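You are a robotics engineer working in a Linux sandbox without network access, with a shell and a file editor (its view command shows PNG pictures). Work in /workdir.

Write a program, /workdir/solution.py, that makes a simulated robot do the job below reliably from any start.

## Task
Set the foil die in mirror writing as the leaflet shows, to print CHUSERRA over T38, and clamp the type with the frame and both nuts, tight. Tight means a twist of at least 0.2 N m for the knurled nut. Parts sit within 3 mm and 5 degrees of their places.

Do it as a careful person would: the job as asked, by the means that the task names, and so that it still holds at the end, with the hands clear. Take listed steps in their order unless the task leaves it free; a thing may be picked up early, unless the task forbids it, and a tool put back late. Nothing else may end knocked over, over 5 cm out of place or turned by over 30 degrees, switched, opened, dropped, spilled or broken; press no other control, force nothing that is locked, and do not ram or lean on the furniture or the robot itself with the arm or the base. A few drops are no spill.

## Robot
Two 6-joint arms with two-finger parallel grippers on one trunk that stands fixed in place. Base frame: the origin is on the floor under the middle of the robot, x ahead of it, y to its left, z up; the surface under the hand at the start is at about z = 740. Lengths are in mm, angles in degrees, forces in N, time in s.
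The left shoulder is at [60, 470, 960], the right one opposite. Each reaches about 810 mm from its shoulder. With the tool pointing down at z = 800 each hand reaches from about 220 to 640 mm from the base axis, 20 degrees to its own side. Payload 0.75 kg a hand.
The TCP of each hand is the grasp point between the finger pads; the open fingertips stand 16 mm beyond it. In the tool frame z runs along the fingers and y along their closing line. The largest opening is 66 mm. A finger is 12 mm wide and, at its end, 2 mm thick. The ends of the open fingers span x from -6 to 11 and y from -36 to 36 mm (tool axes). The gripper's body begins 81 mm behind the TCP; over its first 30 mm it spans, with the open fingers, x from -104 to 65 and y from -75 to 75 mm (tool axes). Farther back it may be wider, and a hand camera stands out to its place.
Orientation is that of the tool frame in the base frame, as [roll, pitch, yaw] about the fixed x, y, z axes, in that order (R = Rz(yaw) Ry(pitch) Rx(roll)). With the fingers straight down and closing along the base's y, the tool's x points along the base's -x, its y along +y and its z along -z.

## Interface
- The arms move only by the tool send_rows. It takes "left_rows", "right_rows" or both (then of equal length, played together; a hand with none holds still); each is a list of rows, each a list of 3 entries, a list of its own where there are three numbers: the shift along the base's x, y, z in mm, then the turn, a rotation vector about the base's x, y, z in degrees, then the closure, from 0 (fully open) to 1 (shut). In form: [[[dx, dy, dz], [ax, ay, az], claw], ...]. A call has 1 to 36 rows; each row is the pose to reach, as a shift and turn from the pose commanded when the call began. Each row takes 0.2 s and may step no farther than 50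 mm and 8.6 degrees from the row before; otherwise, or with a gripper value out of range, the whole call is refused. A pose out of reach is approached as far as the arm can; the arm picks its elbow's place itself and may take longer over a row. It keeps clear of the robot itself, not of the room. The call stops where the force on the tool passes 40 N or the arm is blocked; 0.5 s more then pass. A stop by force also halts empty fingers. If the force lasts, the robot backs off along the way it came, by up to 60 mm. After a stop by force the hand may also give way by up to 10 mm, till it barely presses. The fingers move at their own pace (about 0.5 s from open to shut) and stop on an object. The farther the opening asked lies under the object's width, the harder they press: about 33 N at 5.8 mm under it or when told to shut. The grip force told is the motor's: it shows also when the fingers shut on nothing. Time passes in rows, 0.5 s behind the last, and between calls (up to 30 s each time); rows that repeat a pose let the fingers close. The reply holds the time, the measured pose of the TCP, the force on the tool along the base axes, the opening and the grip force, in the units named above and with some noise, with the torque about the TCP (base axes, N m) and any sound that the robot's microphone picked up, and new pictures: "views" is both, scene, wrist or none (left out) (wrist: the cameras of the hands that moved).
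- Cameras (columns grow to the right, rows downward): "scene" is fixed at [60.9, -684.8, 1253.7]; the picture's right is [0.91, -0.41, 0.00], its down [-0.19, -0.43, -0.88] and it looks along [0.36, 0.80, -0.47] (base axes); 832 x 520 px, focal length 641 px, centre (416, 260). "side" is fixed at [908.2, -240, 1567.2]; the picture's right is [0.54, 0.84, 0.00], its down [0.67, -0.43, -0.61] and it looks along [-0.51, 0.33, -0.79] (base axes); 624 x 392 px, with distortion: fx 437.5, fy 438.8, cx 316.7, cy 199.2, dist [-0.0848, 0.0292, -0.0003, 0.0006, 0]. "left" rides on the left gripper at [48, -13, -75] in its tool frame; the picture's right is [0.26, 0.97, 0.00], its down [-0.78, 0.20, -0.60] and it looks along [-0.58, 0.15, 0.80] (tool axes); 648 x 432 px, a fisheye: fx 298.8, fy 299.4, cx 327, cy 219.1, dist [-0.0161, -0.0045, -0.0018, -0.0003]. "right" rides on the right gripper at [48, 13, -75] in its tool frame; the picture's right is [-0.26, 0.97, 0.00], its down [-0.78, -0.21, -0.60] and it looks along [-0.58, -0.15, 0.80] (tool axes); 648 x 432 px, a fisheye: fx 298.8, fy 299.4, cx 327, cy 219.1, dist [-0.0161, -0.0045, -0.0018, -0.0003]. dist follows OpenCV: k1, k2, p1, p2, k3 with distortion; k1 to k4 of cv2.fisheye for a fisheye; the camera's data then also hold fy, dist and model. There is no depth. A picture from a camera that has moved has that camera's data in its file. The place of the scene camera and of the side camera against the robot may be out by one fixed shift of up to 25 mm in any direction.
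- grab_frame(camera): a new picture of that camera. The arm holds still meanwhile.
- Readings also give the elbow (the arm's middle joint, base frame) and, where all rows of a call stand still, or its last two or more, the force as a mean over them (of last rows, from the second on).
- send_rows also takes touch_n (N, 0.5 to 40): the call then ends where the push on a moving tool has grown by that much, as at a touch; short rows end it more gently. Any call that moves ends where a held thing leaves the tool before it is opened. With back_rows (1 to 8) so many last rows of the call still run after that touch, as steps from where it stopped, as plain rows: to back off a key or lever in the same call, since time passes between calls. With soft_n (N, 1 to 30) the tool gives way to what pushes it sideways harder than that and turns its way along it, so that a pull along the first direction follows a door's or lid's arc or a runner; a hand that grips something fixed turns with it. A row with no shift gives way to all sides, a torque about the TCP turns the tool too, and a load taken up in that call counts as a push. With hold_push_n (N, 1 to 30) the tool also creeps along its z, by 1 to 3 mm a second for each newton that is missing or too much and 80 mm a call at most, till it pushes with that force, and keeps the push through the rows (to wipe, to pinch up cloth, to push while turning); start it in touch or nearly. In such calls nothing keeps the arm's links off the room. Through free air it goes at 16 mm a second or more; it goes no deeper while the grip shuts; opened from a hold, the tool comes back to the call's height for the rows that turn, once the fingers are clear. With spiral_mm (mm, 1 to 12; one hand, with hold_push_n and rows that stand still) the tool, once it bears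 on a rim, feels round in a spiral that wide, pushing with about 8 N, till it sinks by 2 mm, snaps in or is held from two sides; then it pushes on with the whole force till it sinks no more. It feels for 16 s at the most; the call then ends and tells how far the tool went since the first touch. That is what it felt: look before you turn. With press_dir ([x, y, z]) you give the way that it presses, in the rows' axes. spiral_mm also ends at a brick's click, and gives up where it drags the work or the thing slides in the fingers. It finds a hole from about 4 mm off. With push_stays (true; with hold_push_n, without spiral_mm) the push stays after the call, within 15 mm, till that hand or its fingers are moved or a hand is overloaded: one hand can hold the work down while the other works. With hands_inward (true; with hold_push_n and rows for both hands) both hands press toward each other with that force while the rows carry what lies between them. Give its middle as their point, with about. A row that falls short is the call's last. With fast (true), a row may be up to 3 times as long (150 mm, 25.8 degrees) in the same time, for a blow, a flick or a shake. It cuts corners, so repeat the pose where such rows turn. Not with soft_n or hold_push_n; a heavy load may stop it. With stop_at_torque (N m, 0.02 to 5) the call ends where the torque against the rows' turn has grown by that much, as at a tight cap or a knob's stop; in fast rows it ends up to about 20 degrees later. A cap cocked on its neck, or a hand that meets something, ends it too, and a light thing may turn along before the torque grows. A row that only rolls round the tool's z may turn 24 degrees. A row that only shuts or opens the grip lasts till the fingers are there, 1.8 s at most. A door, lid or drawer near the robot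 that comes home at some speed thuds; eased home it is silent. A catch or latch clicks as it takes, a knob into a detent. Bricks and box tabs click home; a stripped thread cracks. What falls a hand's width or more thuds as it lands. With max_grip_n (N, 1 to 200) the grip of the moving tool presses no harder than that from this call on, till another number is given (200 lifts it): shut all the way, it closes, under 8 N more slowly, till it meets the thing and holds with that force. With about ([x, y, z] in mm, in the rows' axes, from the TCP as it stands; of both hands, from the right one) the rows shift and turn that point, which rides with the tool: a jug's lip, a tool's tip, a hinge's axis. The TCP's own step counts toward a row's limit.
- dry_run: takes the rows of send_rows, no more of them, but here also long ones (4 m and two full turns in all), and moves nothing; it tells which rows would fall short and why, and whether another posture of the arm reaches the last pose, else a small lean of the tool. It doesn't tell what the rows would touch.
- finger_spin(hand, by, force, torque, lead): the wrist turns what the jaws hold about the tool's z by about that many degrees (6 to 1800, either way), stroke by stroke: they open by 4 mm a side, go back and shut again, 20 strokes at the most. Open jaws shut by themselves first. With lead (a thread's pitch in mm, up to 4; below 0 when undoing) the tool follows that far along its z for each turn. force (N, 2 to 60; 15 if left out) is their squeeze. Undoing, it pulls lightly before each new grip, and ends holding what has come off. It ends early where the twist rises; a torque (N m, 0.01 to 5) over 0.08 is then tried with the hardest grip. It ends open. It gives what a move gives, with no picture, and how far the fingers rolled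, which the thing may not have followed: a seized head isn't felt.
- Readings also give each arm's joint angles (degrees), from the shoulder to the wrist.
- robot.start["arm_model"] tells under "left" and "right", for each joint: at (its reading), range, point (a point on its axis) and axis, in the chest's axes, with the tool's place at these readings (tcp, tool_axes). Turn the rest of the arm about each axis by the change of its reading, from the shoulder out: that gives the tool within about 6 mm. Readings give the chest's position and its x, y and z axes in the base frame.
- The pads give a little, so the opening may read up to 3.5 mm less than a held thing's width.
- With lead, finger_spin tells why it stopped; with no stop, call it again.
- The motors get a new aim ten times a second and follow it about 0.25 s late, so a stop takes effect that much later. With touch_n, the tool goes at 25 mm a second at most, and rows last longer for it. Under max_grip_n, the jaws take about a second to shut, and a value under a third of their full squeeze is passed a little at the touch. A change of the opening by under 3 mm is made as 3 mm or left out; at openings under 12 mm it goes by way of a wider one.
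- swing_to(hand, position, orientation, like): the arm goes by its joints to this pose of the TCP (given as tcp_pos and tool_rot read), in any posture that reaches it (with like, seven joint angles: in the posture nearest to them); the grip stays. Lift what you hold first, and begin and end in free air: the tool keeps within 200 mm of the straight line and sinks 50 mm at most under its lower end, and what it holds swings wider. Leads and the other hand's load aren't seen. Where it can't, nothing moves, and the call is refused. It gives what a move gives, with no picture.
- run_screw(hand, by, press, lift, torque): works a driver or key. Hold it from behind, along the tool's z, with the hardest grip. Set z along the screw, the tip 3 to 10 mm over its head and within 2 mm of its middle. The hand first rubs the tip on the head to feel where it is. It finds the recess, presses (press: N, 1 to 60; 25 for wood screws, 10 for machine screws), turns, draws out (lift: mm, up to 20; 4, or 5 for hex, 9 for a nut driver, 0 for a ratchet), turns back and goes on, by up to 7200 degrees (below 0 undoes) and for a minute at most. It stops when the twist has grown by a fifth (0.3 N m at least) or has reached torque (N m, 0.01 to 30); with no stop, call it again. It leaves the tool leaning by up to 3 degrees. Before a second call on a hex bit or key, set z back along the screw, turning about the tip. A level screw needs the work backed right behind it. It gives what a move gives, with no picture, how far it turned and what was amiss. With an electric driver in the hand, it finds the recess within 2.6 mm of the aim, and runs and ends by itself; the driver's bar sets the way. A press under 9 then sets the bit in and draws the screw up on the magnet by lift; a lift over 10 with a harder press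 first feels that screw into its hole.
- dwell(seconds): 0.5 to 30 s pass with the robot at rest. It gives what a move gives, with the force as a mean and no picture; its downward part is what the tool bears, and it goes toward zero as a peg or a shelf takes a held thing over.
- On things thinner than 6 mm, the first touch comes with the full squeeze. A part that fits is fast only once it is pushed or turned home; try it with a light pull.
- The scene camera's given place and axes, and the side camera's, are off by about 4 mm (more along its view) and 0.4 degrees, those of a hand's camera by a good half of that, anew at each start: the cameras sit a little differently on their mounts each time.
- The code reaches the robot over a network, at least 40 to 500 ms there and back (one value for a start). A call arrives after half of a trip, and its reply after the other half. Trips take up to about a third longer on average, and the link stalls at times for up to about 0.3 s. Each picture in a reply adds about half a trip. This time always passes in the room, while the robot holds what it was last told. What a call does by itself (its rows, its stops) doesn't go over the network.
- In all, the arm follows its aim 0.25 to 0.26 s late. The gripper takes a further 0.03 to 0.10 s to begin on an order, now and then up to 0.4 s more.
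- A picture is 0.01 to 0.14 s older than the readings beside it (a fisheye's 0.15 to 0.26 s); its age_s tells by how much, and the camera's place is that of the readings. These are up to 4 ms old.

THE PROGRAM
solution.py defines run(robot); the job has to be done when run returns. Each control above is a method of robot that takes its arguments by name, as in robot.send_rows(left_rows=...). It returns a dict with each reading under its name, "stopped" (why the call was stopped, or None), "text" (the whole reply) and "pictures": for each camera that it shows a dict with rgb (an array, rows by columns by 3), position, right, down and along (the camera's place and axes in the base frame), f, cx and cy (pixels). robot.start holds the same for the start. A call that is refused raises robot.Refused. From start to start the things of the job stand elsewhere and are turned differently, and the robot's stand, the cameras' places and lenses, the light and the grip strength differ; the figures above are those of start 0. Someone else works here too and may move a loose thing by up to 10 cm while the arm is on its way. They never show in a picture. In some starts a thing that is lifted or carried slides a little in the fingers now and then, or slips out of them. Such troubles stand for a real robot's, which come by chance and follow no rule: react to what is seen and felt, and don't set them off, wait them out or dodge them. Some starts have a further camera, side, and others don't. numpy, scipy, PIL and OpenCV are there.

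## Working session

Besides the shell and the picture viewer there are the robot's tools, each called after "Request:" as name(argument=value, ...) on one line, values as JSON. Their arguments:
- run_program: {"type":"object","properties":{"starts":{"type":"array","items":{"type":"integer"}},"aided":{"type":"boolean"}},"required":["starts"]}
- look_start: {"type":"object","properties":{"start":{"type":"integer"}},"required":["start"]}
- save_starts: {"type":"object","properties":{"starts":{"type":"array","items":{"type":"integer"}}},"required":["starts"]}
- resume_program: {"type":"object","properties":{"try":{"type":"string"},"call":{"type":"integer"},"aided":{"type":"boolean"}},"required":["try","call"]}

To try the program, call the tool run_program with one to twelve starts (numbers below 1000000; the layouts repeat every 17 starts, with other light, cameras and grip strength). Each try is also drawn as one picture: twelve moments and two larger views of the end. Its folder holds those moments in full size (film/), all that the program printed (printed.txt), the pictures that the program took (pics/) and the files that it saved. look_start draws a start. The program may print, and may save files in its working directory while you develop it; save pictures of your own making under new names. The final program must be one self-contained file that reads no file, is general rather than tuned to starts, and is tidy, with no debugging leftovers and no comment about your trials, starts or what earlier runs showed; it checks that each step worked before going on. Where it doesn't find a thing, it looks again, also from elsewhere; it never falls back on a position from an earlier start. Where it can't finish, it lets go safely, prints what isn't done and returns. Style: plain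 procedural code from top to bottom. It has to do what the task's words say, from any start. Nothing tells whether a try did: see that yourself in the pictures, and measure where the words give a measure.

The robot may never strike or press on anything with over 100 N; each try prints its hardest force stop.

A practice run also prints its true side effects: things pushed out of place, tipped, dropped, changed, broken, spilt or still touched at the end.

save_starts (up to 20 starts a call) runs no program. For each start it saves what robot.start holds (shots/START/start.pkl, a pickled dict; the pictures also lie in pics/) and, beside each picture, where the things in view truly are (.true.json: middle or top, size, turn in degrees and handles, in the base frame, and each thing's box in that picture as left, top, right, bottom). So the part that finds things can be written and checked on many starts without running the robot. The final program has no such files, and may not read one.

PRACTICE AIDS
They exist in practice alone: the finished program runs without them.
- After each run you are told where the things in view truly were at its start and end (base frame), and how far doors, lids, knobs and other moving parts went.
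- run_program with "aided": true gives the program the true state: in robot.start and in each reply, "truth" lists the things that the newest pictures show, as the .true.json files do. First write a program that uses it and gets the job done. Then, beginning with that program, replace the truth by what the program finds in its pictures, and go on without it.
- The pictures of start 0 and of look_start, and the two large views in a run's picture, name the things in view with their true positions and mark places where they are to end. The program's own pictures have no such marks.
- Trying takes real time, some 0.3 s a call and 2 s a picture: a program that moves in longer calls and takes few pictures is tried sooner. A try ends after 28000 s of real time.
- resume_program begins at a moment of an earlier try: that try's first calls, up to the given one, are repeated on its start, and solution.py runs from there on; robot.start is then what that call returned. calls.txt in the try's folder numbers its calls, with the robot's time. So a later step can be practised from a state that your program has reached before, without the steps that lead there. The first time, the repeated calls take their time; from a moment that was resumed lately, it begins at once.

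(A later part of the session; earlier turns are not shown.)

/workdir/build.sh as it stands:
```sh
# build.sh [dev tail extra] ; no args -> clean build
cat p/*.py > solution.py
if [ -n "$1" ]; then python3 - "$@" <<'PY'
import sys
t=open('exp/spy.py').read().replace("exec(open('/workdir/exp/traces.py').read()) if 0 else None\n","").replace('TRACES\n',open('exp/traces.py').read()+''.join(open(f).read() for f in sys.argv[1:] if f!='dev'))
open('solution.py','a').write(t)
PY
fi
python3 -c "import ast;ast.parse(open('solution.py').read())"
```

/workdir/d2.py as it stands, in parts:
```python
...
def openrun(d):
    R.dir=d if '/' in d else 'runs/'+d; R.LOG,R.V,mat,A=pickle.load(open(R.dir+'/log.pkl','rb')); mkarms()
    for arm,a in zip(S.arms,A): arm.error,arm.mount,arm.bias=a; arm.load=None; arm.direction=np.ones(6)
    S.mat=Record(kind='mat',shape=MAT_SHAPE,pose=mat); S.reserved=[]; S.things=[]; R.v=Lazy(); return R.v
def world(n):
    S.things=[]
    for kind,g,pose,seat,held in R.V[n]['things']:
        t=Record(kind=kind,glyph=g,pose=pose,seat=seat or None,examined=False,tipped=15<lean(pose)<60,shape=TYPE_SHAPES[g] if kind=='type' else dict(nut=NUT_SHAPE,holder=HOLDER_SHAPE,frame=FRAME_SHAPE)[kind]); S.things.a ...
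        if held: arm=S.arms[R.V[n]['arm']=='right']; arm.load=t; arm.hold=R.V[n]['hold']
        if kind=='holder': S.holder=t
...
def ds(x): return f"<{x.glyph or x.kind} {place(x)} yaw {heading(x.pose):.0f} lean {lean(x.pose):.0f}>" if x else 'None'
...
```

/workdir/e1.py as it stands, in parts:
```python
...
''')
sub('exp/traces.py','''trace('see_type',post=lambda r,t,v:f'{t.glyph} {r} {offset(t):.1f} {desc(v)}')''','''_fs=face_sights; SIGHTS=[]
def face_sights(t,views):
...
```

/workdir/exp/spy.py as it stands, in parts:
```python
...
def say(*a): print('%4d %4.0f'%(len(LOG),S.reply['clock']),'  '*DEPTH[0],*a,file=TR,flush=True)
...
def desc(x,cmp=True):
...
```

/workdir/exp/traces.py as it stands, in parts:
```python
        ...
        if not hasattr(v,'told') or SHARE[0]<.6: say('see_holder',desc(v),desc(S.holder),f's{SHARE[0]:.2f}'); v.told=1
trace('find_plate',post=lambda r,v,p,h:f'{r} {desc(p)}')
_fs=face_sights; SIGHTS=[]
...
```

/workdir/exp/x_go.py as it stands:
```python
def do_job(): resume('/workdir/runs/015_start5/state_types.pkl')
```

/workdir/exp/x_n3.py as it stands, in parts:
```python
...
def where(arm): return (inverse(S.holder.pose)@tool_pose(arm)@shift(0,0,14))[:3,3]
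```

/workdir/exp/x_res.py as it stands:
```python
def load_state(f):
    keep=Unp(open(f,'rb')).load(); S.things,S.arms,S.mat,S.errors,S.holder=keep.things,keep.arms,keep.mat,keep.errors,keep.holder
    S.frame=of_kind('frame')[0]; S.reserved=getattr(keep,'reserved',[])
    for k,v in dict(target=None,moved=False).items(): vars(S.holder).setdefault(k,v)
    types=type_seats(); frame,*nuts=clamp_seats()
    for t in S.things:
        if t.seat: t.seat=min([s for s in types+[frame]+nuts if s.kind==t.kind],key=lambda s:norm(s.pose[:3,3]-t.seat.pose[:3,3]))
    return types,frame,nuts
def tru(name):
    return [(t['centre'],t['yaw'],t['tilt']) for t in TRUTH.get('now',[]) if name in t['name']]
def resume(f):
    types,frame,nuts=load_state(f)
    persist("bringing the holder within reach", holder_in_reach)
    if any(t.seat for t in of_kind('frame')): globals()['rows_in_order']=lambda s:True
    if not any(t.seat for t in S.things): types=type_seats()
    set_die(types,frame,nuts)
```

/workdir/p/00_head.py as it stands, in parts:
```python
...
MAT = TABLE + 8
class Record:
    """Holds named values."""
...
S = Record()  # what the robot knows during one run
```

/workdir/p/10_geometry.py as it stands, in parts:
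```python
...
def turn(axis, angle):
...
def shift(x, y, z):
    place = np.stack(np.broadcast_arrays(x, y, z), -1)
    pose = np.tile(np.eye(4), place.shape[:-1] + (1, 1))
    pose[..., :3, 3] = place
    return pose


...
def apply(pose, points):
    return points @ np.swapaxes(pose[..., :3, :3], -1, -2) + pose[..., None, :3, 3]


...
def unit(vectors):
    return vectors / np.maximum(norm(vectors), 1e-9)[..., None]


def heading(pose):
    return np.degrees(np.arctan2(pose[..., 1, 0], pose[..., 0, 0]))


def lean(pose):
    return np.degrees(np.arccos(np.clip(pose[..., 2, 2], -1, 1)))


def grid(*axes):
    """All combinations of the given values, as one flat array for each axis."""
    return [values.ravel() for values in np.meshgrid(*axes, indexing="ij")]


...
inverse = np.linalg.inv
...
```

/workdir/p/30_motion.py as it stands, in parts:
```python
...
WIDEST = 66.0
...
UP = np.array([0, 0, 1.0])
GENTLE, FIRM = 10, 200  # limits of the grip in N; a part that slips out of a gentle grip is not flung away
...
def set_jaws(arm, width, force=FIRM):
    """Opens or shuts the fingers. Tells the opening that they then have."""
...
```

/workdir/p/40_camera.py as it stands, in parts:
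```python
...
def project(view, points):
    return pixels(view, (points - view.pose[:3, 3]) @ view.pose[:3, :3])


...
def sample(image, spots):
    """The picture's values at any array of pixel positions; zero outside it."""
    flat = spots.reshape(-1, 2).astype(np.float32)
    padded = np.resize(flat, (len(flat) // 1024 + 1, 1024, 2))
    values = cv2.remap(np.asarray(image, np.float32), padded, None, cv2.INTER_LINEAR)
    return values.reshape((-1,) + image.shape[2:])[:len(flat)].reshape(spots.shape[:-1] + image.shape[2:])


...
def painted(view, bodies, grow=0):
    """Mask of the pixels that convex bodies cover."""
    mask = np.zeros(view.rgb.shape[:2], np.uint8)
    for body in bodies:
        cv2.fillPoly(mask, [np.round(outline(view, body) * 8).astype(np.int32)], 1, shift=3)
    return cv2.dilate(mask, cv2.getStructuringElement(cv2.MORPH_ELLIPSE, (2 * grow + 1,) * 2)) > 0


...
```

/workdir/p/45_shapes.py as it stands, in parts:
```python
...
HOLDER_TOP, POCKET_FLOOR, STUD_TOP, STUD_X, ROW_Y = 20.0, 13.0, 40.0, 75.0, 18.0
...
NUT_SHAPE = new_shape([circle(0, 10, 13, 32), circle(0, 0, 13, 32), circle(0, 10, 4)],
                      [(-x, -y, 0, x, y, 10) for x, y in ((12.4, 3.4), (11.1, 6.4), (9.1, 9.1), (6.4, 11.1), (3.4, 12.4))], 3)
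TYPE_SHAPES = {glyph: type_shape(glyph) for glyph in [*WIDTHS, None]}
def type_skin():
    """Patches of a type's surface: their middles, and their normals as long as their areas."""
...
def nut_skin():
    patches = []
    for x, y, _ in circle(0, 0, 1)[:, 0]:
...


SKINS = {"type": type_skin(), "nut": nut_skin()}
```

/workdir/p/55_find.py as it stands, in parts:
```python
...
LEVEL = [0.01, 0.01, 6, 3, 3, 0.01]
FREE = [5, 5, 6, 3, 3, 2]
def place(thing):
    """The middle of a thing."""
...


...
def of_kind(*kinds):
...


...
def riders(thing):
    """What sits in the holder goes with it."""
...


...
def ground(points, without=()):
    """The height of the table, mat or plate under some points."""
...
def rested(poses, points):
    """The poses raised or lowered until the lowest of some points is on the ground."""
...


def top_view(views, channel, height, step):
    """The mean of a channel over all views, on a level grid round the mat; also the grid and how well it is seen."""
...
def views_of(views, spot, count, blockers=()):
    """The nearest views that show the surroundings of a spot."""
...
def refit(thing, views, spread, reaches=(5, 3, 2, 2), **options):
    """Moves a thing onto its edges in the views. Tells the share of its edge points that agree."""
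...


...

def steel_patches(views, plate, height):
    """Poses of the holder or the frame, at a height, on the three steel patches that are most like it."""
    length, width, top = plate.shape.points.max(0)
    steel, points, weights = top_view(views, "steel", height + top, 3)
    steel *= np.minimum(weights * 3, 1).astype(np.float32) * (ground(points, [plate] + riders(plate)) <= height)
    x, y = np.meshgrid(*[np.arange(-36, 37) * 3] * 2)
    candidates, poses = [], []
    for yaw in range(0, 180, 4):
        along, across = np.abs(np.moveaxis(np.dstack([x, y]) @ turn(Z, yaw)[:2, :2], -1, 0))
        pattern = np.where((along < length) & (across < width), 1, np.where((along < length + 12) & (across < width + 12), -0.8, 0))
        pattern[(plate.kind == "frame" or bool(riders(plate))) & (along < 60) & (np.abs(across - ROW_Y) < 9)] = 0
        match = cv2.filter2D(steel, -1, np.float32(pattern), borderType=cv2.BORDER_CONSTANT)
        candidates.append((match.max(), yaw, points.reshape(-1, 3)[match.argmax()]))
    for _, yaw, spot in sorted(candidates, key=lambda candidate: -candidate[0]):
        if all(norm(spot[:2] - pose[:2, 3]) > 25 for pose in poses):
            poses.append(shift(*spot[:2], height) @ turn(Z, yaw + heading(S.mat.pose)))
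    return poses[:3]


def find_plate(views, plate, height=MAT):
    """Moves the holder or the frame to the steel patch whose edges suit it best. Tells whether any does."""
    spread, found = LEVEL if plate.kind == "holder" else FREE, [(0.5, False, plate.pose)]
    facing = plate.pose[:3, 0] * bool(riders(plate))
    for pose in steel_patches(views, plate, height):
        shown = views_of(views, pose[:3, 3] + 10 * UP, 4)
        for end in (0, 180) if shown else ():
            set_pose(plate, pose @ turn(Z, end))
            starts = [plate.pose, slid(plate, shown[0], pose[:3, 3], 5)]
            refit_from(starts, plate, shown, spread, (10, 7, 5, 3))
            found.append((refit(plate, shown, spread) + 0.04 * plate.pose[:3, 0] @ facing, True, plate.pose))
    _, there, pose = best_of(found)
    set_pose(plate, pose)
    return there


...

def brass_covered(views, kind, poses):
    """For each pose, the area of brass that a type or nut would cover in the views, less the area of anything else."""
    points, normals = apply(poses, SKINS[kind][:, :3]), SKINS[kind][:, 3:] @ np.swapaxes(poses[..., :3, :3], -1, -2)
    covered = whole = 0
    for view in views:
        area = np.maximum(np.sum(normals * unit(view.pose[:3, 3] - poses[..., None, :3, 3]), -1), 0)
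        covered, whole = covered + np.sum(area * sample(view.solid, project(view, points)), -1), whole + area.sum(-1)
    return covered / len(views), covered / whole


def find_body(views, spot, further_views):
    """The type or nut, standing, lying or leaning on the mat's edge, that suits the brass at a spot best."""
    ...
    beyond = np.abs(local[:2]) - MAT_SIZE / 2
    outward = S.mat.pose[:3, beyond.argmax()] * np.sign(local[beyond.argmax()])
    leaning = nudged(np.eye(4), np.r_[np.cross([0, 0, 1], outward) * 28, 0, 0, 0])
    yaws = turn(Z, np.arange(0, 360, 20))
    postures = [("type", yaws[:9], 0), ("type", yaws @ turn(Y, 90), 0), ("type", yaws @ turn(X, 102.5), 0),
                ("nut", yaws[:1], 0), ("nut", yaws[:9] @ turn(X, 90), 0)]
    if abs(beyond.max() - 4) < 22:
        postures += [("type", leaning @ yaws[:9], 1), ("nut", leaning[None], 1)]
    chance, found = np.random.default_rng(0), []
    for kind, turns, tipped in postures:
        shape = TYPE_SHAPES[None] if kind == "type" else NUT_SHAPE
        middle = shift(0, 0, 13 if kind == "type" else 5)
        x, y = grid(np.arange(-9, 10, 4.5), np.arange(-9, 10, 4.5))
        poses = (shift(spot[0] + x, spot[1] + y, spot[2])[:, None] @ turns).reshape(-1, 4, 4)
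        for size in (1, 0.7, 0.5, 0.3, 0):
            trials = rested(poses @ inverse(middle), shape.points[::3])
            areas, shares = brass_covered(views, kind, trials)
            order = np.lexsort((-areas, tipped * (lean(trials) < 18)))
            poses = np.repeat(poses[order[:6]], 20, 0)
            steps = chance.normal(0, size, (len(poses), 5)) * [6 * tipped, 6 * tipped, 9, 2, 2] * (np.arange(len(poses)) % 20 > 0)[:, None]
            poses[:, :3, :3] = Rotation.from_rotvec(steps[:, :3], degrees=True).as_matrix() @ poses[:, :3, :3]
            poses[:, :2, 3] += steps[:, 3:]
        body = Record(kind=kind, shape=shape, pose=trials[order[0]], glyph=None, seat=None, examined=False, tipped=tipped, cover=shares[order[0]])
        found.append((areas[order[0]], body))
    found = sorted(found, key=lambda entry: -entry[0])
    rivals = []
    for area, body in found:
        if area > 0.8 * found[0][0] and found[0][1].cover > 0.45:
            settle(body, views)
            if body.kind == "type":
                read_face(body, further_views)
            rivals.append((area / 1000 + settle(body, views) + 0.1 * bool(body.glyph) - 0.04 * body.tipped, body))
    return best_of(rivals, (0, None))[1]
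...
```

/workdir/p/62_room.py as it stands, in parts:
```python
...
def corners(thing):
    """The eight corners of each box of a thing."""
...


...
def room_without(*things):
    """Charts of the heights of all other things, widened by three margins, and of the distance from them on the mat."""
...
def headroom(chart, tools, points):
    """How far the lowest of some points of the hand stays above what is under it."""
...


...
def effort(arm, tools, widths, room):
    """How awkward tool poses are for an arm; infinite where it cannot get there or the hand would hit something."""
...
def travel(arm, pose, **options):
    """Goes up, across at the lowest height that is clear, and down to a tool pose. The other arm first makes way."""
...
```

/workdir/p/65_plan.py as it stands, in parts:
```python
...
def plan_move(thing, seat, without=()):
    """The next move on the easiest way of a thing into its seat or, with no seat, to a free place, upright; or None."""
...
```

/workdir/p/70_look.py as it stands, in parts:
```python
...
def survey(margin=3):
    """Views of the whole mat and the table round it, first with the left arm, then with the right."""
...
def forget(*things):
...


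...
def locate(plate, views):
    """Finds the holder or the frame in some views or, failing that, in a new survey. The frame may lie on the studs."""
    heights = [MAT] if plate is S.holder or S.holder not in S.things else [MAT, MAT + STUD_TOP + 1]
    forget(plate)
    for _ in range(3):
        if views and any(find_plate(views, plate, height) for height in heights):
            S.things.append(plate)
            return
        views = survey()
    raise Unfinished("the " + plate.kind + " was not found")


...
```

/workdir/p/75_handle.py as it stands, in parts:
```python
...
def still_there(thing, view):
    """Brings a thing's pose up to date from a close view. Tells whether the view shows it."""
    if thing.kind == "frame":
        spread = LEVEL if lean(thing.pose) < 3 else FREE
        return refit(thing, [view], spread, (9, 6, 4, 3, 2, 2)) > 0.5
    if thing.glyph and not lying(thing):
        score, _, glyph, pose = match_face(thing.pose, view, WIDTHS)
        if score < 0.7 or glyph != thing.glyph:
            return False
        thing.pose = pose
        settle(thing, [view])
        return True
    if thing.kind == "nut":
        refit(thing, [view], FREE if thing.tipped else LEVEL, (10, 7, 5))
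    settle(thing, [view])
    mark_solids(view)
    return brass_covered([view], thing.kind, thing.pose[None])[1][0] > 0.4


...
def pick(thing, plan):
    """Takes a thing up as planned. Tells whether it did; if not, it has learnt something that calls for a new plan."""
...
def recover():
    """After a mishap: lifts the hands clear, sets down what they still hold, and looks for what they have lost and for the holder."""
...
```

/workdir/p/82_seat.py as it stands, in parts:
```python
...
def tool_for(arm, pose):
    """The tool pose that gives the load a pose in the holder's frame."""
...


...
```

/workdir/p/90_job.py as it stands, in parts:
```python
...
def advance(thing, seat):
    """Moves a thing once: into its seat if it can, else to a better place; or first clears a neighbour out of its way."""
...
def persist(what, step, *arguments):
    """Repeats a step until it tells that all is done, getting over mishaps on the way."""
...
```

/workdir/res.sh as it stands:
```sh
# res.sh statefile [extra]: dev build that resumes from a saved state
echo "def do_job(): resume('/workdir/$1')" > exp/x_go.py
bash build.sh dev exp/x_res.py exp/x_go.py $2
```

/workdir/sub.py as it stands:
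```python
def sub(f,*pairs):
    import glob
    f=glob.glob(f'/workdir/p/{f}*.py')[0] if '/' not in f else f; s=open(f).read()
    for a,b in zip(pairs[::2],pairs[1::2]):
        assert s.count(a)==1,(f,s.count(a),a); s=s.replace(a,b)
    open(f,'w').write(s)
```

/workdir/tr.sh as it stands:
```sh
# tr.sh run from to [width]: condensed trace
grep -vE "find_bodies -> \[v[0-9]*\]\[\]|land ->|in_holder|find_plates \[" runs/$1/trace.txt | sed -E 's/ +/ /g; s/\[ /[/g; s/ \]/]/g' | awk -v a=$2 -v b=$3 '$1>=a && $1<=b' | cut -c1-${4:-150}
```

View /workdir/v/m.png

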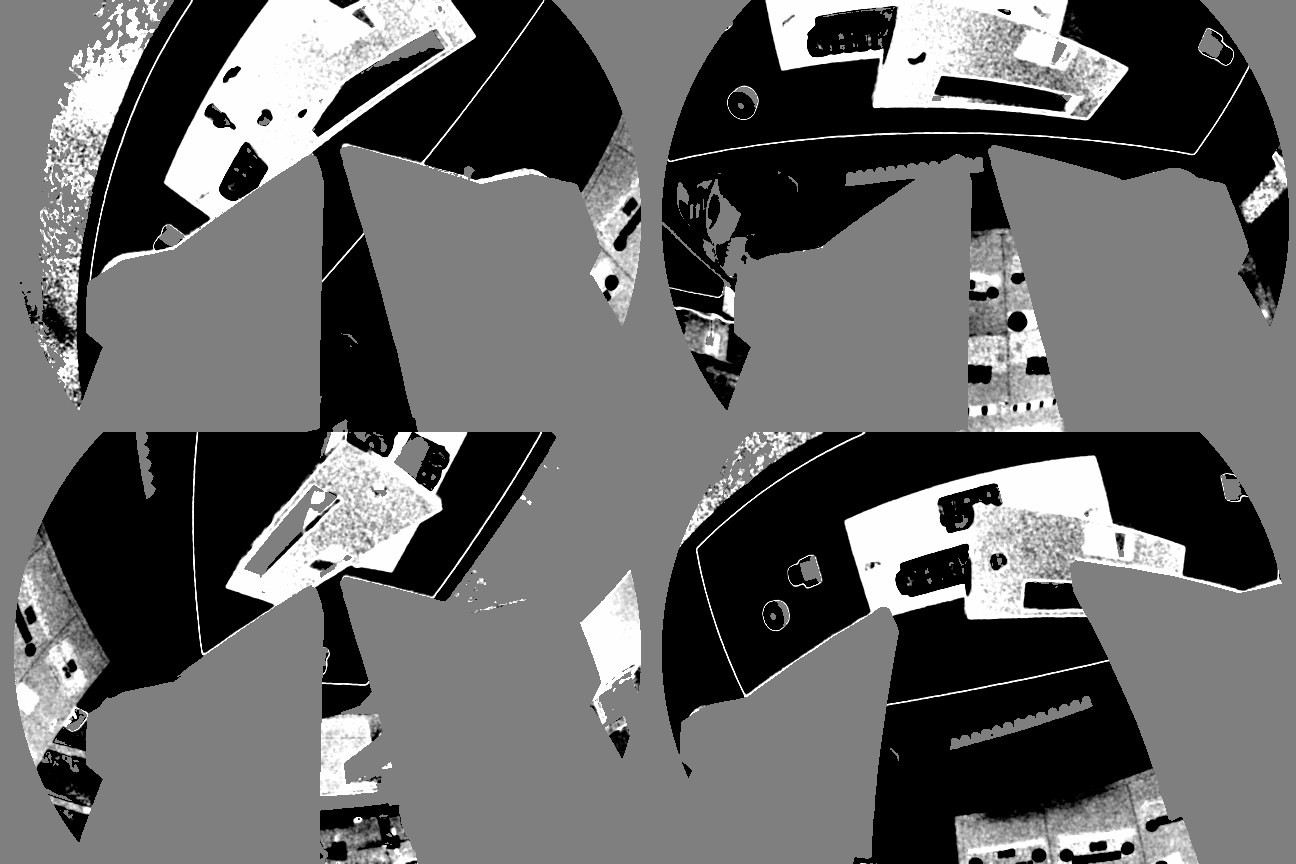

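```bash
cd /workdir && python3 - <<'EOF'
from sub import sub
sub('45','''SKINS = {"type": type_skin(), "nut": nut_skin()}''','''def frame_skin():
    x, y = grid(np.linspace(-86, 86, 21), [-28.4, -22, -14, -6, 0, 6, 14, 22, 28.4])
    window = (np.abs(np.abs(y) - ROW_Y) < 9) & (np.abs(x) < np.where(y > 0, 62, 23))
    return np.array([(x, y, 8, 0, 0, 55) for x, y in zip(x[~window], y[~window])])


SKINS = {"type": type_skin(), "nut": nut_skin(), "frame": frame_skin()}''')
sub('55',
'''def steel_patches(views, plate, height):
    """Poses of the holder or the frame, at a height, on the three steel patches that are most like it."""
    length, width, top = plate.shape.points.max(0)
    steel, points, weights = top_view(views, "steel", height + top, 3)
    steel *= np.minimum(weights * 3, 1).astype(np.float32) * (ground(points, [plate] + riders(plate)) <= height)
''','''def steel_patches(views, plate):
    """Poses of the holder or the frame, flat on the three steel patches in front of the leaflet that are most like it."""
    length, width, top = plate.shape.points.max(0)
    steel, points, weights = top_view(views, "steel", MAT + top, 3)
    steel *= np.minimum(weights * 3, 1).astype(np.float32) * (ground(points, [plate] + riders(plate)) <= MAT)
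    steel[:, -20:] = 0
''',
'poses.append(shift(*spot[:2], height) @','poses.append(shift(*spot[:2], MAT) @',
'''def find_plate(views, plate, height=MAT):
    """Moves the holder or the frame to the steel patch whose edges suit it best. Tells whether any does."""
    spread, found = LEVEL if plate.kind == "holder" else FREE, [(0.5, False, plate.pose)]
    facing = plate.pose[:3, 0] * bool(riders(plate))
    for pose in steel_patches(views, plate, height):
''','''def covered(views, kind, poses):
    """For each pose, the solid area that a thing would cover in the views less any other area, and the share that this makes."""
    points, normals = apply(poses, SKINS[kind][:, :3]), SKINS[kind][:, 3:] @ np.swapaxes(poses[..., :3, :3], -1, -2)
    solid = whole = 0
    for view in views:
        area = np.maximum(np.sum(normals * unit(view.pose[:3, 3] - poses[..., None, :3, 3]), -1), 0)
        solid, whole = solid + np.sum(area * sample(view.solid, project(view, points)), -1), whole + area.sum(-1)
    return solid / len(views), solid / np.maximum(whole, 1)


def bred(poses, rate, shake, count):
    """The best pose after some rounds of keeping the best few and shaking them, ever less, by a turn and a level shift."""
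    chance = np.random.default_rng(0)
    for size in (1, 0.7, 0.5, 0.3):
        poses = np.repeat(poses[np.argsort(-rate(poses))[:count]], 20, 0)
        steps = chance.normal(0, size, (len(poses), 5)) * shake * (np.arange(len(poses)) % 20 > 0)[:, None]
        poses[:, :3, :3] = Rotation.from_rotvec(steps[:, :3], degrees=True).as_matrix() @ poses[:, :3, :3]
        poses[:, :2, 3] += steps[:, 3:]
    return poses[rate(poses).argmax()]


def propped_frames(views):
    """Poses of the frame, fallen on other things near its last place, that cover the most steel which is not the holder's."""
    views, chart = views_of(views, place(S.frame) + 35 * UP, 5), room_without(S.frame).tight
    for view in views:
        holder = painted(view, corners(S.holder), 2) & ~painted(view, [box for thing in riders(S.holder) for box in corners(thing)])
        view.solid = np.where(holder, np.minimum(view.steel, 0.1), view.steel)
    lying_on = lambda poses: shift(0, 0, -headroom(chart, poses, SKINS["frame"][:, :3] - 8 * UP)) @ poses
    rate = lambda poses: covered(views, "frame", lying_on(poses))[0]
    found, chance = [], np.random.default_rng(0)
    for sector in range(0, 360, 30) if views else ():
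        x, y, yaw, pitch, roll = chance.uniform(-1, 1, (5, 1500)) * np.c_[[90, 90, 15, 30, 40]]
        poses = shift(x, y, 0) @ shift(*place(S.frame)) @ turn(Z, sector + yaw) @ turn(Y, pitch) @ turn(X, roll)
        for shake in ([9, 9, 8, 10, 10], [4, 4, 3, 3, 3]):
            poses = bred(poses, rate, shake, 12)[None]
        found.append((rate(poses)[0], lying_on(poses)[0]))
    return [pose for _, pose in sorted(found, key=lambda entry: -entry[0])[:4]]


def find_plate(views, plate):
    """Moves the holder or the frame to the steel whose edges suit it best. Tells whether any does."""
    spread, found = LEVEL if plate.kind == "holder" else FREE, [(0.5, False, plate.pose)]
    facing = plate.pose[:3, 0] * bool(riders(plate))
    for pose in steel_patches(views, plate) + (propped_frames(views) if plate is S.frame else []):
''',
'''def brass_covered(views, kind, poses):
    """For each pose, the area of brass that a type or nut would cover in the views, less the area of anything else."""
    points, normals = apply(poses, SKINS[kind][:, :3]), SKINS[kind][:, 3:] @ np.swapaxes(poses[..., :3, :3], -1, -2)
    covered = whole = 0
    for view in views:
        area = np.maximum(np.sum(normals * unit(view.pose[:3, 3] - poses[..., None, :3, 3]), -1), 0)
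        covered, whole = covered + np.sum(area * sample(view.solid, project(view, points)), -1), whole + area.sum(-1)
    return covered / len(views), covered / whole


''','',
'''    chance, found = np.random.default_rng(0), []
    for kind, turns, tipped in postures:
        shape = TYPE_SHAPES[None] if kind == "type" else NUT_SHAPE
        middle = shift(0, 0, 13 if kind == "type" else 5)
        x, y = grid(np.arange(-9, 10, 4.5), np.arange(-9, 10, 4.5))
        poses = (shift(spot[0] + x, spot[1] + y, spot[2])[:, None] @ turns).reshape(-1, 4, 4)
        for size in (1, 0.7, 0.5, 0.3, 0):
            trials = rested(poses @ inverse(middle), shape.points[::3])
            areas, shares = brass_covered(views, kind, trials)
            order = np.lexsort((-areas, tipped * (lean(trials) < 18)))
            poses = np.repeat(poses[order[:6]], 20, 0)
            steps = chance.normal(0, size, (len(poses), 5)) * [6 * tipped, 6 * tipped, 9, 2, 2] * (np.arange(len(poses)) % 20 > 0)[:, None]
            poses[:, :3, :3] = Rotation.from_rotvec(steps[:, :3], degrees=True).as_matrix() @ poses[:, :3, :3]
            poses[:, :2, 3] += steps[:, 3:]
        body = Record(kind=kind, shape=shape, pose=trials[order[0]], glyph=None, seat=None, examined=False, tipped=tipped, cover=shares[order[0]])
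        found.append((areas[order[0]], body))
''','''    x, y = grid(np.arange(-9, 10, 4.5), np.arange(-9, 10, 4.5))
    found = []
    for kind, turns, tipped in postures:
        shape, middle = (TYPE_SHAPES[None], 13) if kind == "type" else (NUT_SHAPE, 5)
        on_ground = lambda poses: rested(poses @ shift(0, 0, -middle), shape.points[::3])
        rate = lambda poses: covered(views, kind, on_ground(poses))[0] - 1e4 * tipped * (lean(poses) < 18)
        poses = (shift(spot[0] + x, spot[1] + y, spot[2])[:, None] @ turns).reshape(-1, 4, 4)
        pose = on_ground(bred(poses, rate, [6 * tipped, 6 * tipped, 9, 2, 2], 6)[None])
        (area,), (cover,) = covered(views, kind, pose)
        found.append((area, Record(kind=kind, shape=shape, pose=pose[0], glyph=None, seat=None, examined=False, tipped=tipped, cover=cover)))
''')
sub('75','brass_covered([view]','covered([view]')
sub('70',
'''    """Finds the holder or the frame in some views or, failing that, in a new survey. The frame may lie on the studs."""
    heights = [MAT] if plate is S.holder or S.holder not in S.things else [MAT, MAT + STUD_TOP + 1]
''','''    """Finds the holder or the frame in some views or, failing that, in a new survey."""
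''','if views and any(find_plate(views, plate, height) for height in heights):','if views and find_plate(views, plate):')
sub('exp/traces.py',"post=lambda r,v,p,h:f'{r} {desc(p)}')","post=lambda r,v,p:f'{r} {desc(p)}')")
EOF
cat > tprop.py <<'EOF'
from d2 import *
v=openrun('024_start16')
for ns in ([117,118,119],[144,145,146],list(range(120,144))):
    world(117); S.frame=of_kind('frame')[0]; forget(S.frame)
    for t in S.things:
        if t.seat: t.seat=Record(pose=t.pose)
    V=[v[n] for n in ns]
    t0=time.time(); P=propped_frames(V); print('t',time.time()-t0)
    for p in P: print((p@[0,0,4,1])[:3],heading(p).round(),lean(p).round())
    t0=time.time(); print(find_plate(V,S.frame),ds(S.frame),time.time()-t0, refit(S.frame,views_of(V,place(S.frame),4),FREE))
EOF
python3 tprop.py
```

```text
t 1.4683969020843506
[424.08 -43.5  782.52] -107.0 20.0
[424.35 -43.3  783.32] -108.0 21.0
[423.   -43.37 782.37] 73.0 20.0
[423.49 -43.03 782.29] 73.0 20.0
True <frame [422.74 -44.63 781.47] yaw -107 lean 22> 4.380971193313599 0.92890006
t 1.523310899734497
[423.03 -44.51 782.63] -106.0 20.0
[423.98 -43.77 782.54] -107.0 21.0
[424.   -44.26 782.75] -107.0 20.0
[423.64 -44.   782.35] 73.0 20.0
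True <frame [423.14 -43.81 780.82] yaw -107 lean 22> 4.11237096786499 0.8791551
t 2.3797831535339355
[424.24 -44.32 782.39] -107.0 20.0
[423.83 -44.41 783.29] -107.0 20.0
[423.32 -47.32 782.83] -107.0 20.0
[424.34 -44.07 782.7 ] 73.0 20.0
True <frame [423.26 -44.66 781.83] yaw -107 lean 22> 6.328691482543945 0.7401374
```

```bash
cd /workdir && ls runs/024_start16/state_* | tr '\n' ' '; grep -n "=====" runs/024_start16/trace.txt | tail -4
python3 - <<'EOF'
from sub import sub
sub('exp/x_res.py',"""    for k,v in dict(target=None""","""    for a in S.arms: vars(a).setdefault('force',FIRM)
    for k,v in dict(target=None""")
EOF
cat > exp/x_drop.py <<'EOF'
def drop_once(rng):
    S.frame.seat=None
    plan=plan_move(S.frame,None)
    if not plan: advance(S.frame,None); return False
    if not pick(S.frame,plan): return False
    arm=plan.arm
    for _ in range(300):
        x,y,z,yaw=rng.uniform(-1,1,4)*[100,55,8,30]
        tool=tool_for(arm,shift(x,y,54+z)@turn(Z,yaw+180*rng.integers(2)))
        if np.isfinite(effort(arm,tool[None],66,room_without(S.frame))[0]): break
    travel(arm,tool); say('DROP',np.array([x,y,z,yaw]))
    set_jaws(arm,WIDEST)
    return True
def drops(types,frame,n,seed):
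    rng=np.random.default_rng(seed)
    for i in range(n):
        persist('drop %d'%i,drop_once,rng)
        try: recover()
        except Mishap: recover()
        persist('rows %d'%i,rows_in_order,types)
def set_die(types,frame,nuts):
    for seat in types: persist("setting " + seat.name, fill, seat)
    drops(types,frame,NDROP,int(S.holder.pose[0,3]))
    persist('cover',cover_rows,types,frame)
NDROP=6
EOF
```

```text
runs/024_start16/state_101.pkl runs/024_start16/state_127.pkl runs/024_start16/state_151.pkl runs/024_start16/state_178.pkl runs/024_start16/state_201.pkl runs/024_start16/state_217.pkl runs/024_start16/state_235.pkl runs/024_start16/state_254.pkl runs/024_start16/state_272.pkl runs/024_start16/state_329.pkl runs/024_start16/state_34.pkl runs/024_start16/state_389.pkl runs/024_start16/state_52.pkl runs/024_start16/state_81.pkl 182: 235  820  ===== setting type 3
198: 254  891  ===== setting type 8
216: 272  955  ===== lining up the type
298: 329 1146  ===== putting on the frame
```

```bash
cd /workdir && bash res.sh runs/024_start16/state_329.pkl exp/x_drop.py && tail -5 solution.py | cut -c1-100
```

```text
    if robot.start.get('truth'): TRUTH['now']=robot.start['truth']
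    try: _run(Spy(robot))
    except Exception: print(traceback.format_exc()[-1200:])
    finally:
        pickle.dump((LOG,VIEWS,S.mat.pose,[(a.error,a.mount,a.bias) for a in S.arms]),open('log.pkl'
```

Request:
resume_program(try="024_start16", call=329, aided=true)

```text
start 16: the program ran to its end; ended at 3655 s after 691 calls; force stops 0; side effects: none; picture: runs/026_start16/film.png
truly, at the start (base frame, mm): type holder middle [385.0, -117.0, 768.0], turned -90.0 degrees; letter c type middle [290.0, -87.0, 762.0], turned -120.0 degrees; letter h type middle [300.0, -196.0, 762.0], turned -120.0 degrees; letter u type middle [501.0, -293.0, 762.0], turned -172.0 degrees; letter s type middle [340.0, 64.0, 762.0], turned -7.0 degrees; letter e type middle [428.0, 5.0, 762.0], turned -172.0 degrees; letter r type middle [499.0, -22.0, 762.0], turned -72.0 degrees; letter r type middle [299.0, 199.0, 762.0], turned -78.0 degrees; letter a type middle [354.0, -401.0, 762.0], turned -47.0 degrees; letter t type middle [453.0, -39.0, 762.0], turned -44.0 degrees; figure three type middle [492.0, 127.0, 762.0], turned 40.0 degrees; figure eight type middle [470.0, -200.0, 762.0], turned -27.0 degrees; clamp frame middle [459.0, 190.0, 752.0], turned -2.0 degrees; knurled nut middle [395.0, -318.0, 753.0], turned -38.0 degrees; knurled nut middle [454.0, -266.0, 753.0], turned -28.0 degrees; letter b type middle [304.0, 75.0, 762.0], turned -90.0 degrees
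truly, at the end (base frame, mm): type holder middle [385.0, -117.0, 768.0], turned -90.0 degrees; letter c type middle [403.0, -168.0, 775.0], turned -90.0 degrees; letter h type middle [403.0, -152.0, 775.0], turned -89.0 degrees; letter u type middle [403.0, -137.0, 775.0], turned -89.0 degrees; letter s type middle [339.0, -304.0, 754.0], turned 108.0 degrees; letter e type middle [436.0, -358.0, 762.0], turned 179.0 degrees; letter r type middle [319.0, -236.0, 762.0], turned -150.0 degrees; letter r type middle [463.0, -42.0, 762.0], turned -150.0 degrees; letter a type middle [463.0, -92.0, 762.0], turned -89.0 degrees; letter t type middle [367.0, -130.0, 775.0], turned -90.0 degrees; figure three type middle [367.0, -117.0, 775.0], turned -90.0 degrees; figure eight type middle [367.0, -105.0, 775.0], turned -90.0 degrees; clamp frame middle [390.0, 31.0, 752.0], turned 1.0 degrees; knurled nut middle [395.0, -318.0, 753.0], turned -38.0 degrees; knurled nut middle [454.0, -266.0, 753.0], turned -28.0 degrees; figure six type middle [371.0, -262.0, 762.0], turned -90.0 degrees
Not done: rows 4 and all that follows (the part was not found).
```

```bash
cd /workdir; bash tr.sh 026_start16 0 2000 190 | grep -vE "check_type -> . True|see_holder|plan_move|still_there -> True|see_load|put_down|pick -> True" | head -130
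```

```text
 0 1146 ===== bringing the holder within reach
 0 1146 ===== setting type C
 0 1146 ===== setting type H
 0 1146 ===== setting type U
 0 1146 ===== setting type S
 0 1146 ===== setting type E
 0 1146 ===== setting type R
 0 1146 ===== setting type R
 0 1146 ===== setting type A
 0 1146 ===== setting type T
 0 1146 ===== setting type 3
 0 1146 ===== setting type 8
 0 1146 ===== drop 0
 13 1190 DROP [-93.1 -53.9 -5.9 -26.]
 14 1191 recover
 16 1194 find_again <frame [328.9 -25.3 752.] yaw 64.5 lean 0 |frame d[-0.1 -1.3 -10.] yaw 66 tilt 21>
 21 1218 locate <frame [328.9 -25.3 752.] yaw 64.5 lean 0 |frame d[-0.1 -1.3 -10.] yaw 66 tilt 21> [v1 v2 v3]
 21 1218 find_plate -> True <frame [328.6 -24.3 761.2] yaw 66.0 lean 21 |frame d[-0.4 -0.3 -0.8] yaw 66 tilt 21> (6s)
 21 1218 find_again <holder [384.6 -117. 767.8] yaw -89.6 lean 0 |holder d[-0.4 0. -0.2] yaw -90 tilt 0>
 24 1235 locate <holder [384.6 -117. 767.8] yaw -89.6 lean 0 |holder d[-0.4 0. -0.2] yaw -90 tilt 0> [v4 v5 v6]
 24 1235 find_plate -> True <holder [384.9 -116.7 768.] yaw -89.5 lean 0 |holder d[-0.1 0.3 -0.] yaw -90 tilt 0> 
 24 1235 ===== rows 0
 24 1235 advance <frame [328.6 -24.3 761.2] yaw 66.0 lean 21 |frame d[-0.4 -0.3 -0.8] yaw 66 tilt 21> None
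 31 1255 STOPPED stopped in row 14 (right hand): the held thing left the tool; the commanded pose is now the measured one
 31 1258 advance raises Mishap('stopped in row 14 (right hand): the held thing left the tool; the commanded pose is now the measured one')
 31 1258 recover
 36 1265 find_again <frame [405.9 -178.2 751.7] yaw 41.8 lean 21>
 39 1277 locate <frame [405.9 -178.2 751.7] yaw 41.8 lean 21> [v8 v9 v10]
 39 1277 find_plate -> True <frame [388.9 -118.5 793.2] yaw 52.1 lean 1 |frame d[-0.1 0.5 0.2] yaw 52 tilt 0> (5s)
 39 1277 find_again <holder [384.9 -116.7 768.] yaw -89.5 lean 0 |holder d[-0.1 0.3 -0.] yaw -90 tilt 0>
 42 1292 locate <holder [384.9 -116.7 768.] yaw -89.5 lean 0 |holder d[-0.1 0.3 -0.] yaw -90 tilt 0> [v11 v12 v13]
 42 1292 find_plate -> True <holder [384.5 -116.2 768.] yaw -89.9 lean 0 |holder d[-0.5 0.8 -0.] yaw -90 tilt 0> 
 42 1292 advance <frame [388.9 -118.5 793.2] yaw 52.1 lean 1 |frame d[-0.1 0.5 0.2] yaw 52 tilt 0> None
 63 1361 ===== drop 1
 72 1397 DROP [8.1 -4.7 -1.5 29.3]
 73 1398 recover
 75 1401 find_again <frame [379.8 -123.8 752.] yaw -60.1 lean 0>
 78 1412 locate <frame [379.8 -123.8 752.] yaw -60.1 lean 0> [v22 v23 v24]
 78 1412 find_plate -> True <frame [379.6 -124.2 792.3] yaw -60.0 lean 1 |frame d[-0.4 0.8 -0.7] yaw -60 tilt 0> (7s)
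 78 1412 find_again <holder [384.7 -116.7 767.7] yaw -89.6 lean 0 |holder d[-0.3 0.3 -0.3] yaw -90 tilt 0>
 81 1432 locate <holder [384.7 -116.7 767.7] yaw -89.6 lean 0 |holder d[-0.3 0.3 -0.3] yaw -90 tilt 0> [v25 v26 v27]
 81 1432 find_plate -> True <holder [384.6 -116.7 768.] yaw -89.6 lean 0 |holder d[-0.4 0.3 -0.] yaw -90 tilt 0> 
 81 1432 ===== rows 1
 81 1432 advance <frame [379.6 -124.2 792.3] yaw -60.0 lean 1 |frame d[-0.4 0.8 -0.7] yaw -60 tilt 0> None
 101 1500 ===== drop 2
 108 1531 DROP [73.5 -43.3 -6.8 -28.]
 109 1533 recover
 111 1536 find_again <frame [340.3 -188.3 752.] yaw 62.2 lean 0>
 114 1554 locate <frame [340.3 -188.3 752.] yaw 62.2 lean 0> [v36 v37 v38]
 114 1554 find_plate -> True <frame [339.6 -188.6 776.1] yaw 62.3 lean 16 |frame d[-0.4 0.4 -0.9] yaw 62 tilt 16> (9s)
 114 1554 find_again <holder [384.8 -116.5 767.6] yaw -89.5 lean 0 |holder d[-0.2 0.5 -0.4] yaw -90 tilt 0>
 117 1570 locate <holder [384.8 -116.5 767.6] yaw -89.5 lean 0 |holder d[-0.2 0.5 -0.4] yaw -90 tilt 0> [v39 v40 v41]
 117 1570 find_plate -> True <holder [384.4 -116.5 768.] yaw -89.6 lean 0 |holder d[-0.6 0.5 -0.] yaw -90 tilt 0> (3s)
 117 1570 ===== rows 2
 117 1570 advance <frame [339.6 -188.6 776.1] yaw 62.3 lean 16 |frame d[-0.4 0.4 -0.9] yaw 62 tilt 16> None
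 137 1638 ===== drop 3
 146 1676 DROP [35.3 53.5 5.8 29.8]
 147 1678 recover
 149 1680 find_again <frame [437.8 -149.8 752.] yaw 120.6 lean 0>
 152 1694 locate <frame [437.8 -149.8 752.] yaw 120.6 lean 0> [v50 v51 v52]
 152 1694 find_plate -> True <frame [469.2 -123.1 751.4] yaw 95.5 lean 0 |frame d[-0.8 0.9 -0.6] yaw 95 tilt 0> (10s)
 152 1694 find_again <holder [384.7 -116. 768.1] yaw -89.4 lean 0 |holder d[-0.3 1. 0.1] yaw -90 tilt 0>
 155 1715 locate <holder [384.7 -116. 768.1] yaw -89.4 lean 0 |holder d[-0.3 1. 0.1] yaw -90 tilt 0> [v53 v54 v55]
 155 1715 find_plate -> True <holder [384.1 -116.7 768.] yaw -89.8 lean 0 |holder d[-0.9 0.3 -0.] yaw -90 tilt 0> (2s)
 155 1715 ===== rows 3
 159 1736 ===== drop 4
 168 1768 DROP [-15. 27.7 -3.9 2.8]
 169 1769 recover
 171 1772 find_again <frame [411.8 -100.8 752.] yaw 93.3 lean 0>
 175 1786 locate <frame [411.8 -100.8 752.] yaw 93.3 lean 0> [v61 v62 v63]
 175 1786 find_plate -> True <frame [425.5 -100.9 773.7] yaw 90.2 lean 54 |frame d[-0.5 -0.9 -0.3] yaw 90 tilt 53> (8s)
 175 1786 find_again <holder [384.5 -116.1 767.7] yaw -89.3 lean 0 |holder d[-0.5 0.9 -0.3] yaw -90 tilt 0>
 178 1804 locate <holder [384.5 -116.1 767.7] yaw -89.3 lean 0 |holder d[-0.5 0.9 -0.3] yaw -90 tilt 0> [v64 v65 v66]
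 178 1804 find_plate -> True <holder [384.6 -116.7 768.] yaw -89.6 lean 0 |holder d[-0.4 0.3 -0.] yaw -90 tilt 0> (2s)
 178 1804 ===== rows 4
 178 1804 advance <frame [425.5 -100.9 773.7] yaw 90.2 lean 54 |frame d[-0.5 -0.9 -0.3] yaw 90 tilt 53> None
 190 1842 find_again <frame [424.9 -99.7 774.] yaw 90.3 lean 53 |frame d[-10.1 0.3 1.] yaw 85 tilt 49>
 193 1856 locate <frame [424.9 -99.7 774.] yaw 90.3 lean 53 |frame d[-10.1 0.3 1.] yaw 85 tilt 49> [v69 v70 v71]
 193 1856 find_plate -> True <frame [434.5 -98.9 773.3] yaw 85.3 lean 50 |frame d[-0.5 1.1 0.3] yaw 85 tilt 49> (9s)
 193 1856 pick -> False width 65.9 (48s)
 193 1856 advance <frame [434.5 -98.9 773.3] yaw 85.3 lean 50 |frame d[-0.5 1.1 0.3] yaw 85 tilt 49> None
 214 1938 check_type -> C False <C [399.4 -167.5 775.6] yaw -89.7 lean 0 |C d[-2.6 0.5 -1.4] yaw -90 tilt 9> [-0.8 -3.4]/[5 -1] [0.4 -2.6]/[-2 -7] [0.4 -3.4]/[-3 -1] [0.1 -3.4]/[-1 0] [-1.1 
 214 1938 advance <U [402.7 -137.3 774.2] yaw -89.7 lean 0 |U d[-0.3 0.7 -0.8] yaw -90 tilt 0> None
 228 1981 advance <C [399.4 -167.5 775.6] yaw -89.7 lean 0 |C d[-2.6 0.5 -1.4] yaw -90 tilt 8> None
 240 2013 advance <A [402.3 -65.1 774.2] yaw -89.7 lean 0 |A d[-0.7 0.9 -0.8] yaw -90 tilt 0> None
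 257 2062 advance <R [402.5 -94.4 774.2] yaw -89.7 lean 0 |R d[-0.5 2.6 -0.8] yaw -90 tilt 0> None
 274 2113 advance <R [402.4 -80. 774.2] yaw -89.7 lean 0 |R d[-0.6 2. -0.8] yaw -90 tilt 0> None
 290 2162 advance <E [402.5 -108.3 774.2] yaw -89.7 lean 0 |E d[-0.5 3.7 -0.8] yaw -90 tilt 0> None
 298 2185 STOPPED stopped in row 11 (right hand): the held thing left the tool; the commanded pose is now the measured one
 298 2188 pick raises Mishap('stopped in row 11 (right hand): the held thing left the tool; the commanded pose is now the measured one')
 298 2188 advance raises Mishap('stopped in row 11 (right hand): the held thing left the tool; the commanded pose is now the measured one')
 298 2188 recover
 303 2194 find_again <E [397.7 -115.1 762.] yaw -89.9 lean 1 |S d[-5.3 14.9 -13.] yaw -90 tilt 0>
 303 2194 examine [397.6 -115.1 761.]
 306 2209 find_bodies -> [v99 v100 v101][<type [412.3 -99.4 774.2] yaw 13.2 lean 90 |E d[0.3 -1.4 -0.8] yaw -48 tilt 82>] (2s)
 306 2209 find_again <holder [384.6 -116.2 767.2] yaw -89.7 lean 0 |holder d[-0.4 0.8 -0.8] yaw -90 tilt 0>
 309 2221 locate <holder [384.6 -116.2 767.2] yaw -89.7 lean 0 |holder d[-0.4 0.8 -0.8] yaw -90 tilt 0> [v102 v103 v104]
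 309 2221 find_plate -> True <holder [384.7 -116.6 768.] yaw -89.6 lean 0 |holder d[-0.3 0.4 -0.] yaw -90 tilt 0> (2s)
 309 2221 advance <H [402.8 -152.7 774.1] yaw -89.7 lean 0 |H d[-0.2 -0.7 -0.9] yaw -92 tilt 0> None
 311 2229 find_bodies -> [v105][<type [403.9 -136.6 778.5] yaw -179.0 lean 103 |S d[0.9 -6.6 3.5] yaw -90 tilt 0>] 
 311 2229 examine [404. -137.6 778.8]
 314 2241 find_bodies -> [v106 v107 v108][<H [403. -150.9 782.] yaw -89.5 lean 0 |H d[0. 1.1 7.] yaw -92 tilt 0>] (2s)
 314 2241 pick -> False width 25.9 (17s)
 314 2241 advance <type [412.3 -99.4 774.2] yaw 13.2 lean 90 |E d[0.3 -1.4 -0.8] yaw -48 tilt 82> None
 315 2248 examine [400.1 -130.3 768.]
 318 2262 find_bodies -> [v110 v111 v112][] (2s)
 329 2297 advance <H [403. -150.9 782.] yaw -89.5 lean 0 |H d[0. 1.1 7.] yaw -92 tilt 0> None
 335 2311 STOPPED stopped in row 7 (right hand): the held thing left the tool; the commanded pose is now the measured one
 335 2314 pick raises Mishap('stopped in row 7 (right hand): the held thing left the tool; the commanded pose is now the measured one')
 335 2314 advance raises Mishap('stopped in row 7 (right hand): the held thing left the tool; the commanded pose is now the measured one')
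 335 2314 recover
 340 2320 find_again <H [400.2 -155. 762.] yaw -91.2 lean 1 |H d[-1.8 -1. -15.] yaw -90 tilt 8>
 340 2320 examine [400.2 -155. 761.]
 343 2335 find_bodies -> [v116 v117 v118][<H [399.9 -153.6 782.] yaw -90.7 lean 0 |H d[-2.1 0.4 5.] yaw -90 tilt 8> <nut [396.2 -129.9 780.8] yaw 5.3 lean 90>] 
 343 2335 find_again <holder [384.7 -116.6 768.] yaw -89.6 lean 0 |holder d[-0.3 0.4 -0.] yaw -90 tilt 0>
 346 2346 locate <holder [384.7 -116.6 768.] yaw -89.6 lean 0 |holder d[-0.3 0.4 -0.] yaw -90 tilt 0> [v119 v120 v121]
 346 2346 find_plate -> True <holder [384.4 -116.4 768.] yaw -89.6 lean 0 |holder d[-0.6 0.6 -0.] yaw -90 tilt 0> 
 346 2346 advance <H [399.9 -153.6 782.] yaw -90.7 lean 0 |H d[-2.1 0.4 5.] yaw -90 tilt 8> None
 358 2381 advance <nut [396.2 -129.9 780.8] yaw 5.3 lean 90> None
 368 2416 find_again <nut [398.8 -130.5 780.8] yaw 4.9 lean 90>
 368 2416 examine [398.8 -130.5 780.8]
 371 2432 find_bodies -> [v127 v128 v129][<S [402.7 -127.5 782.] yaw -89.5 lean 0 |S d[-0.3 0.5 7.] yaw -90 tilt 0>] 
 371 2432 pick -> False width 34.8 (33s)
 371 2432 advance <S [402.7 -127.5 782.] yaw -89.5 lean 0 |S d[-0.3 0.5 7.] yaw -90 tilt 0> None
 379 2454 STOPPED stopped in row 11 (right hand): the held thing left the tool; the commanded pose is now the measured one
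 379 2457 pick raises Mishap('stopped in row 11 (right hand): the held thing left the tool; the commanded pose is now the measured one')
 379 2457 advance raises Mishap('stopped in row 11 (right hand): the held thing left the tool; the commanded pose is now the measured one')
 379 2457 recover
 384 2463 find_again <S [398.1 -131.1 762.] yaw -92.2 lean 1>
 384 2463 examine [398.1 -131.1 761.]
```

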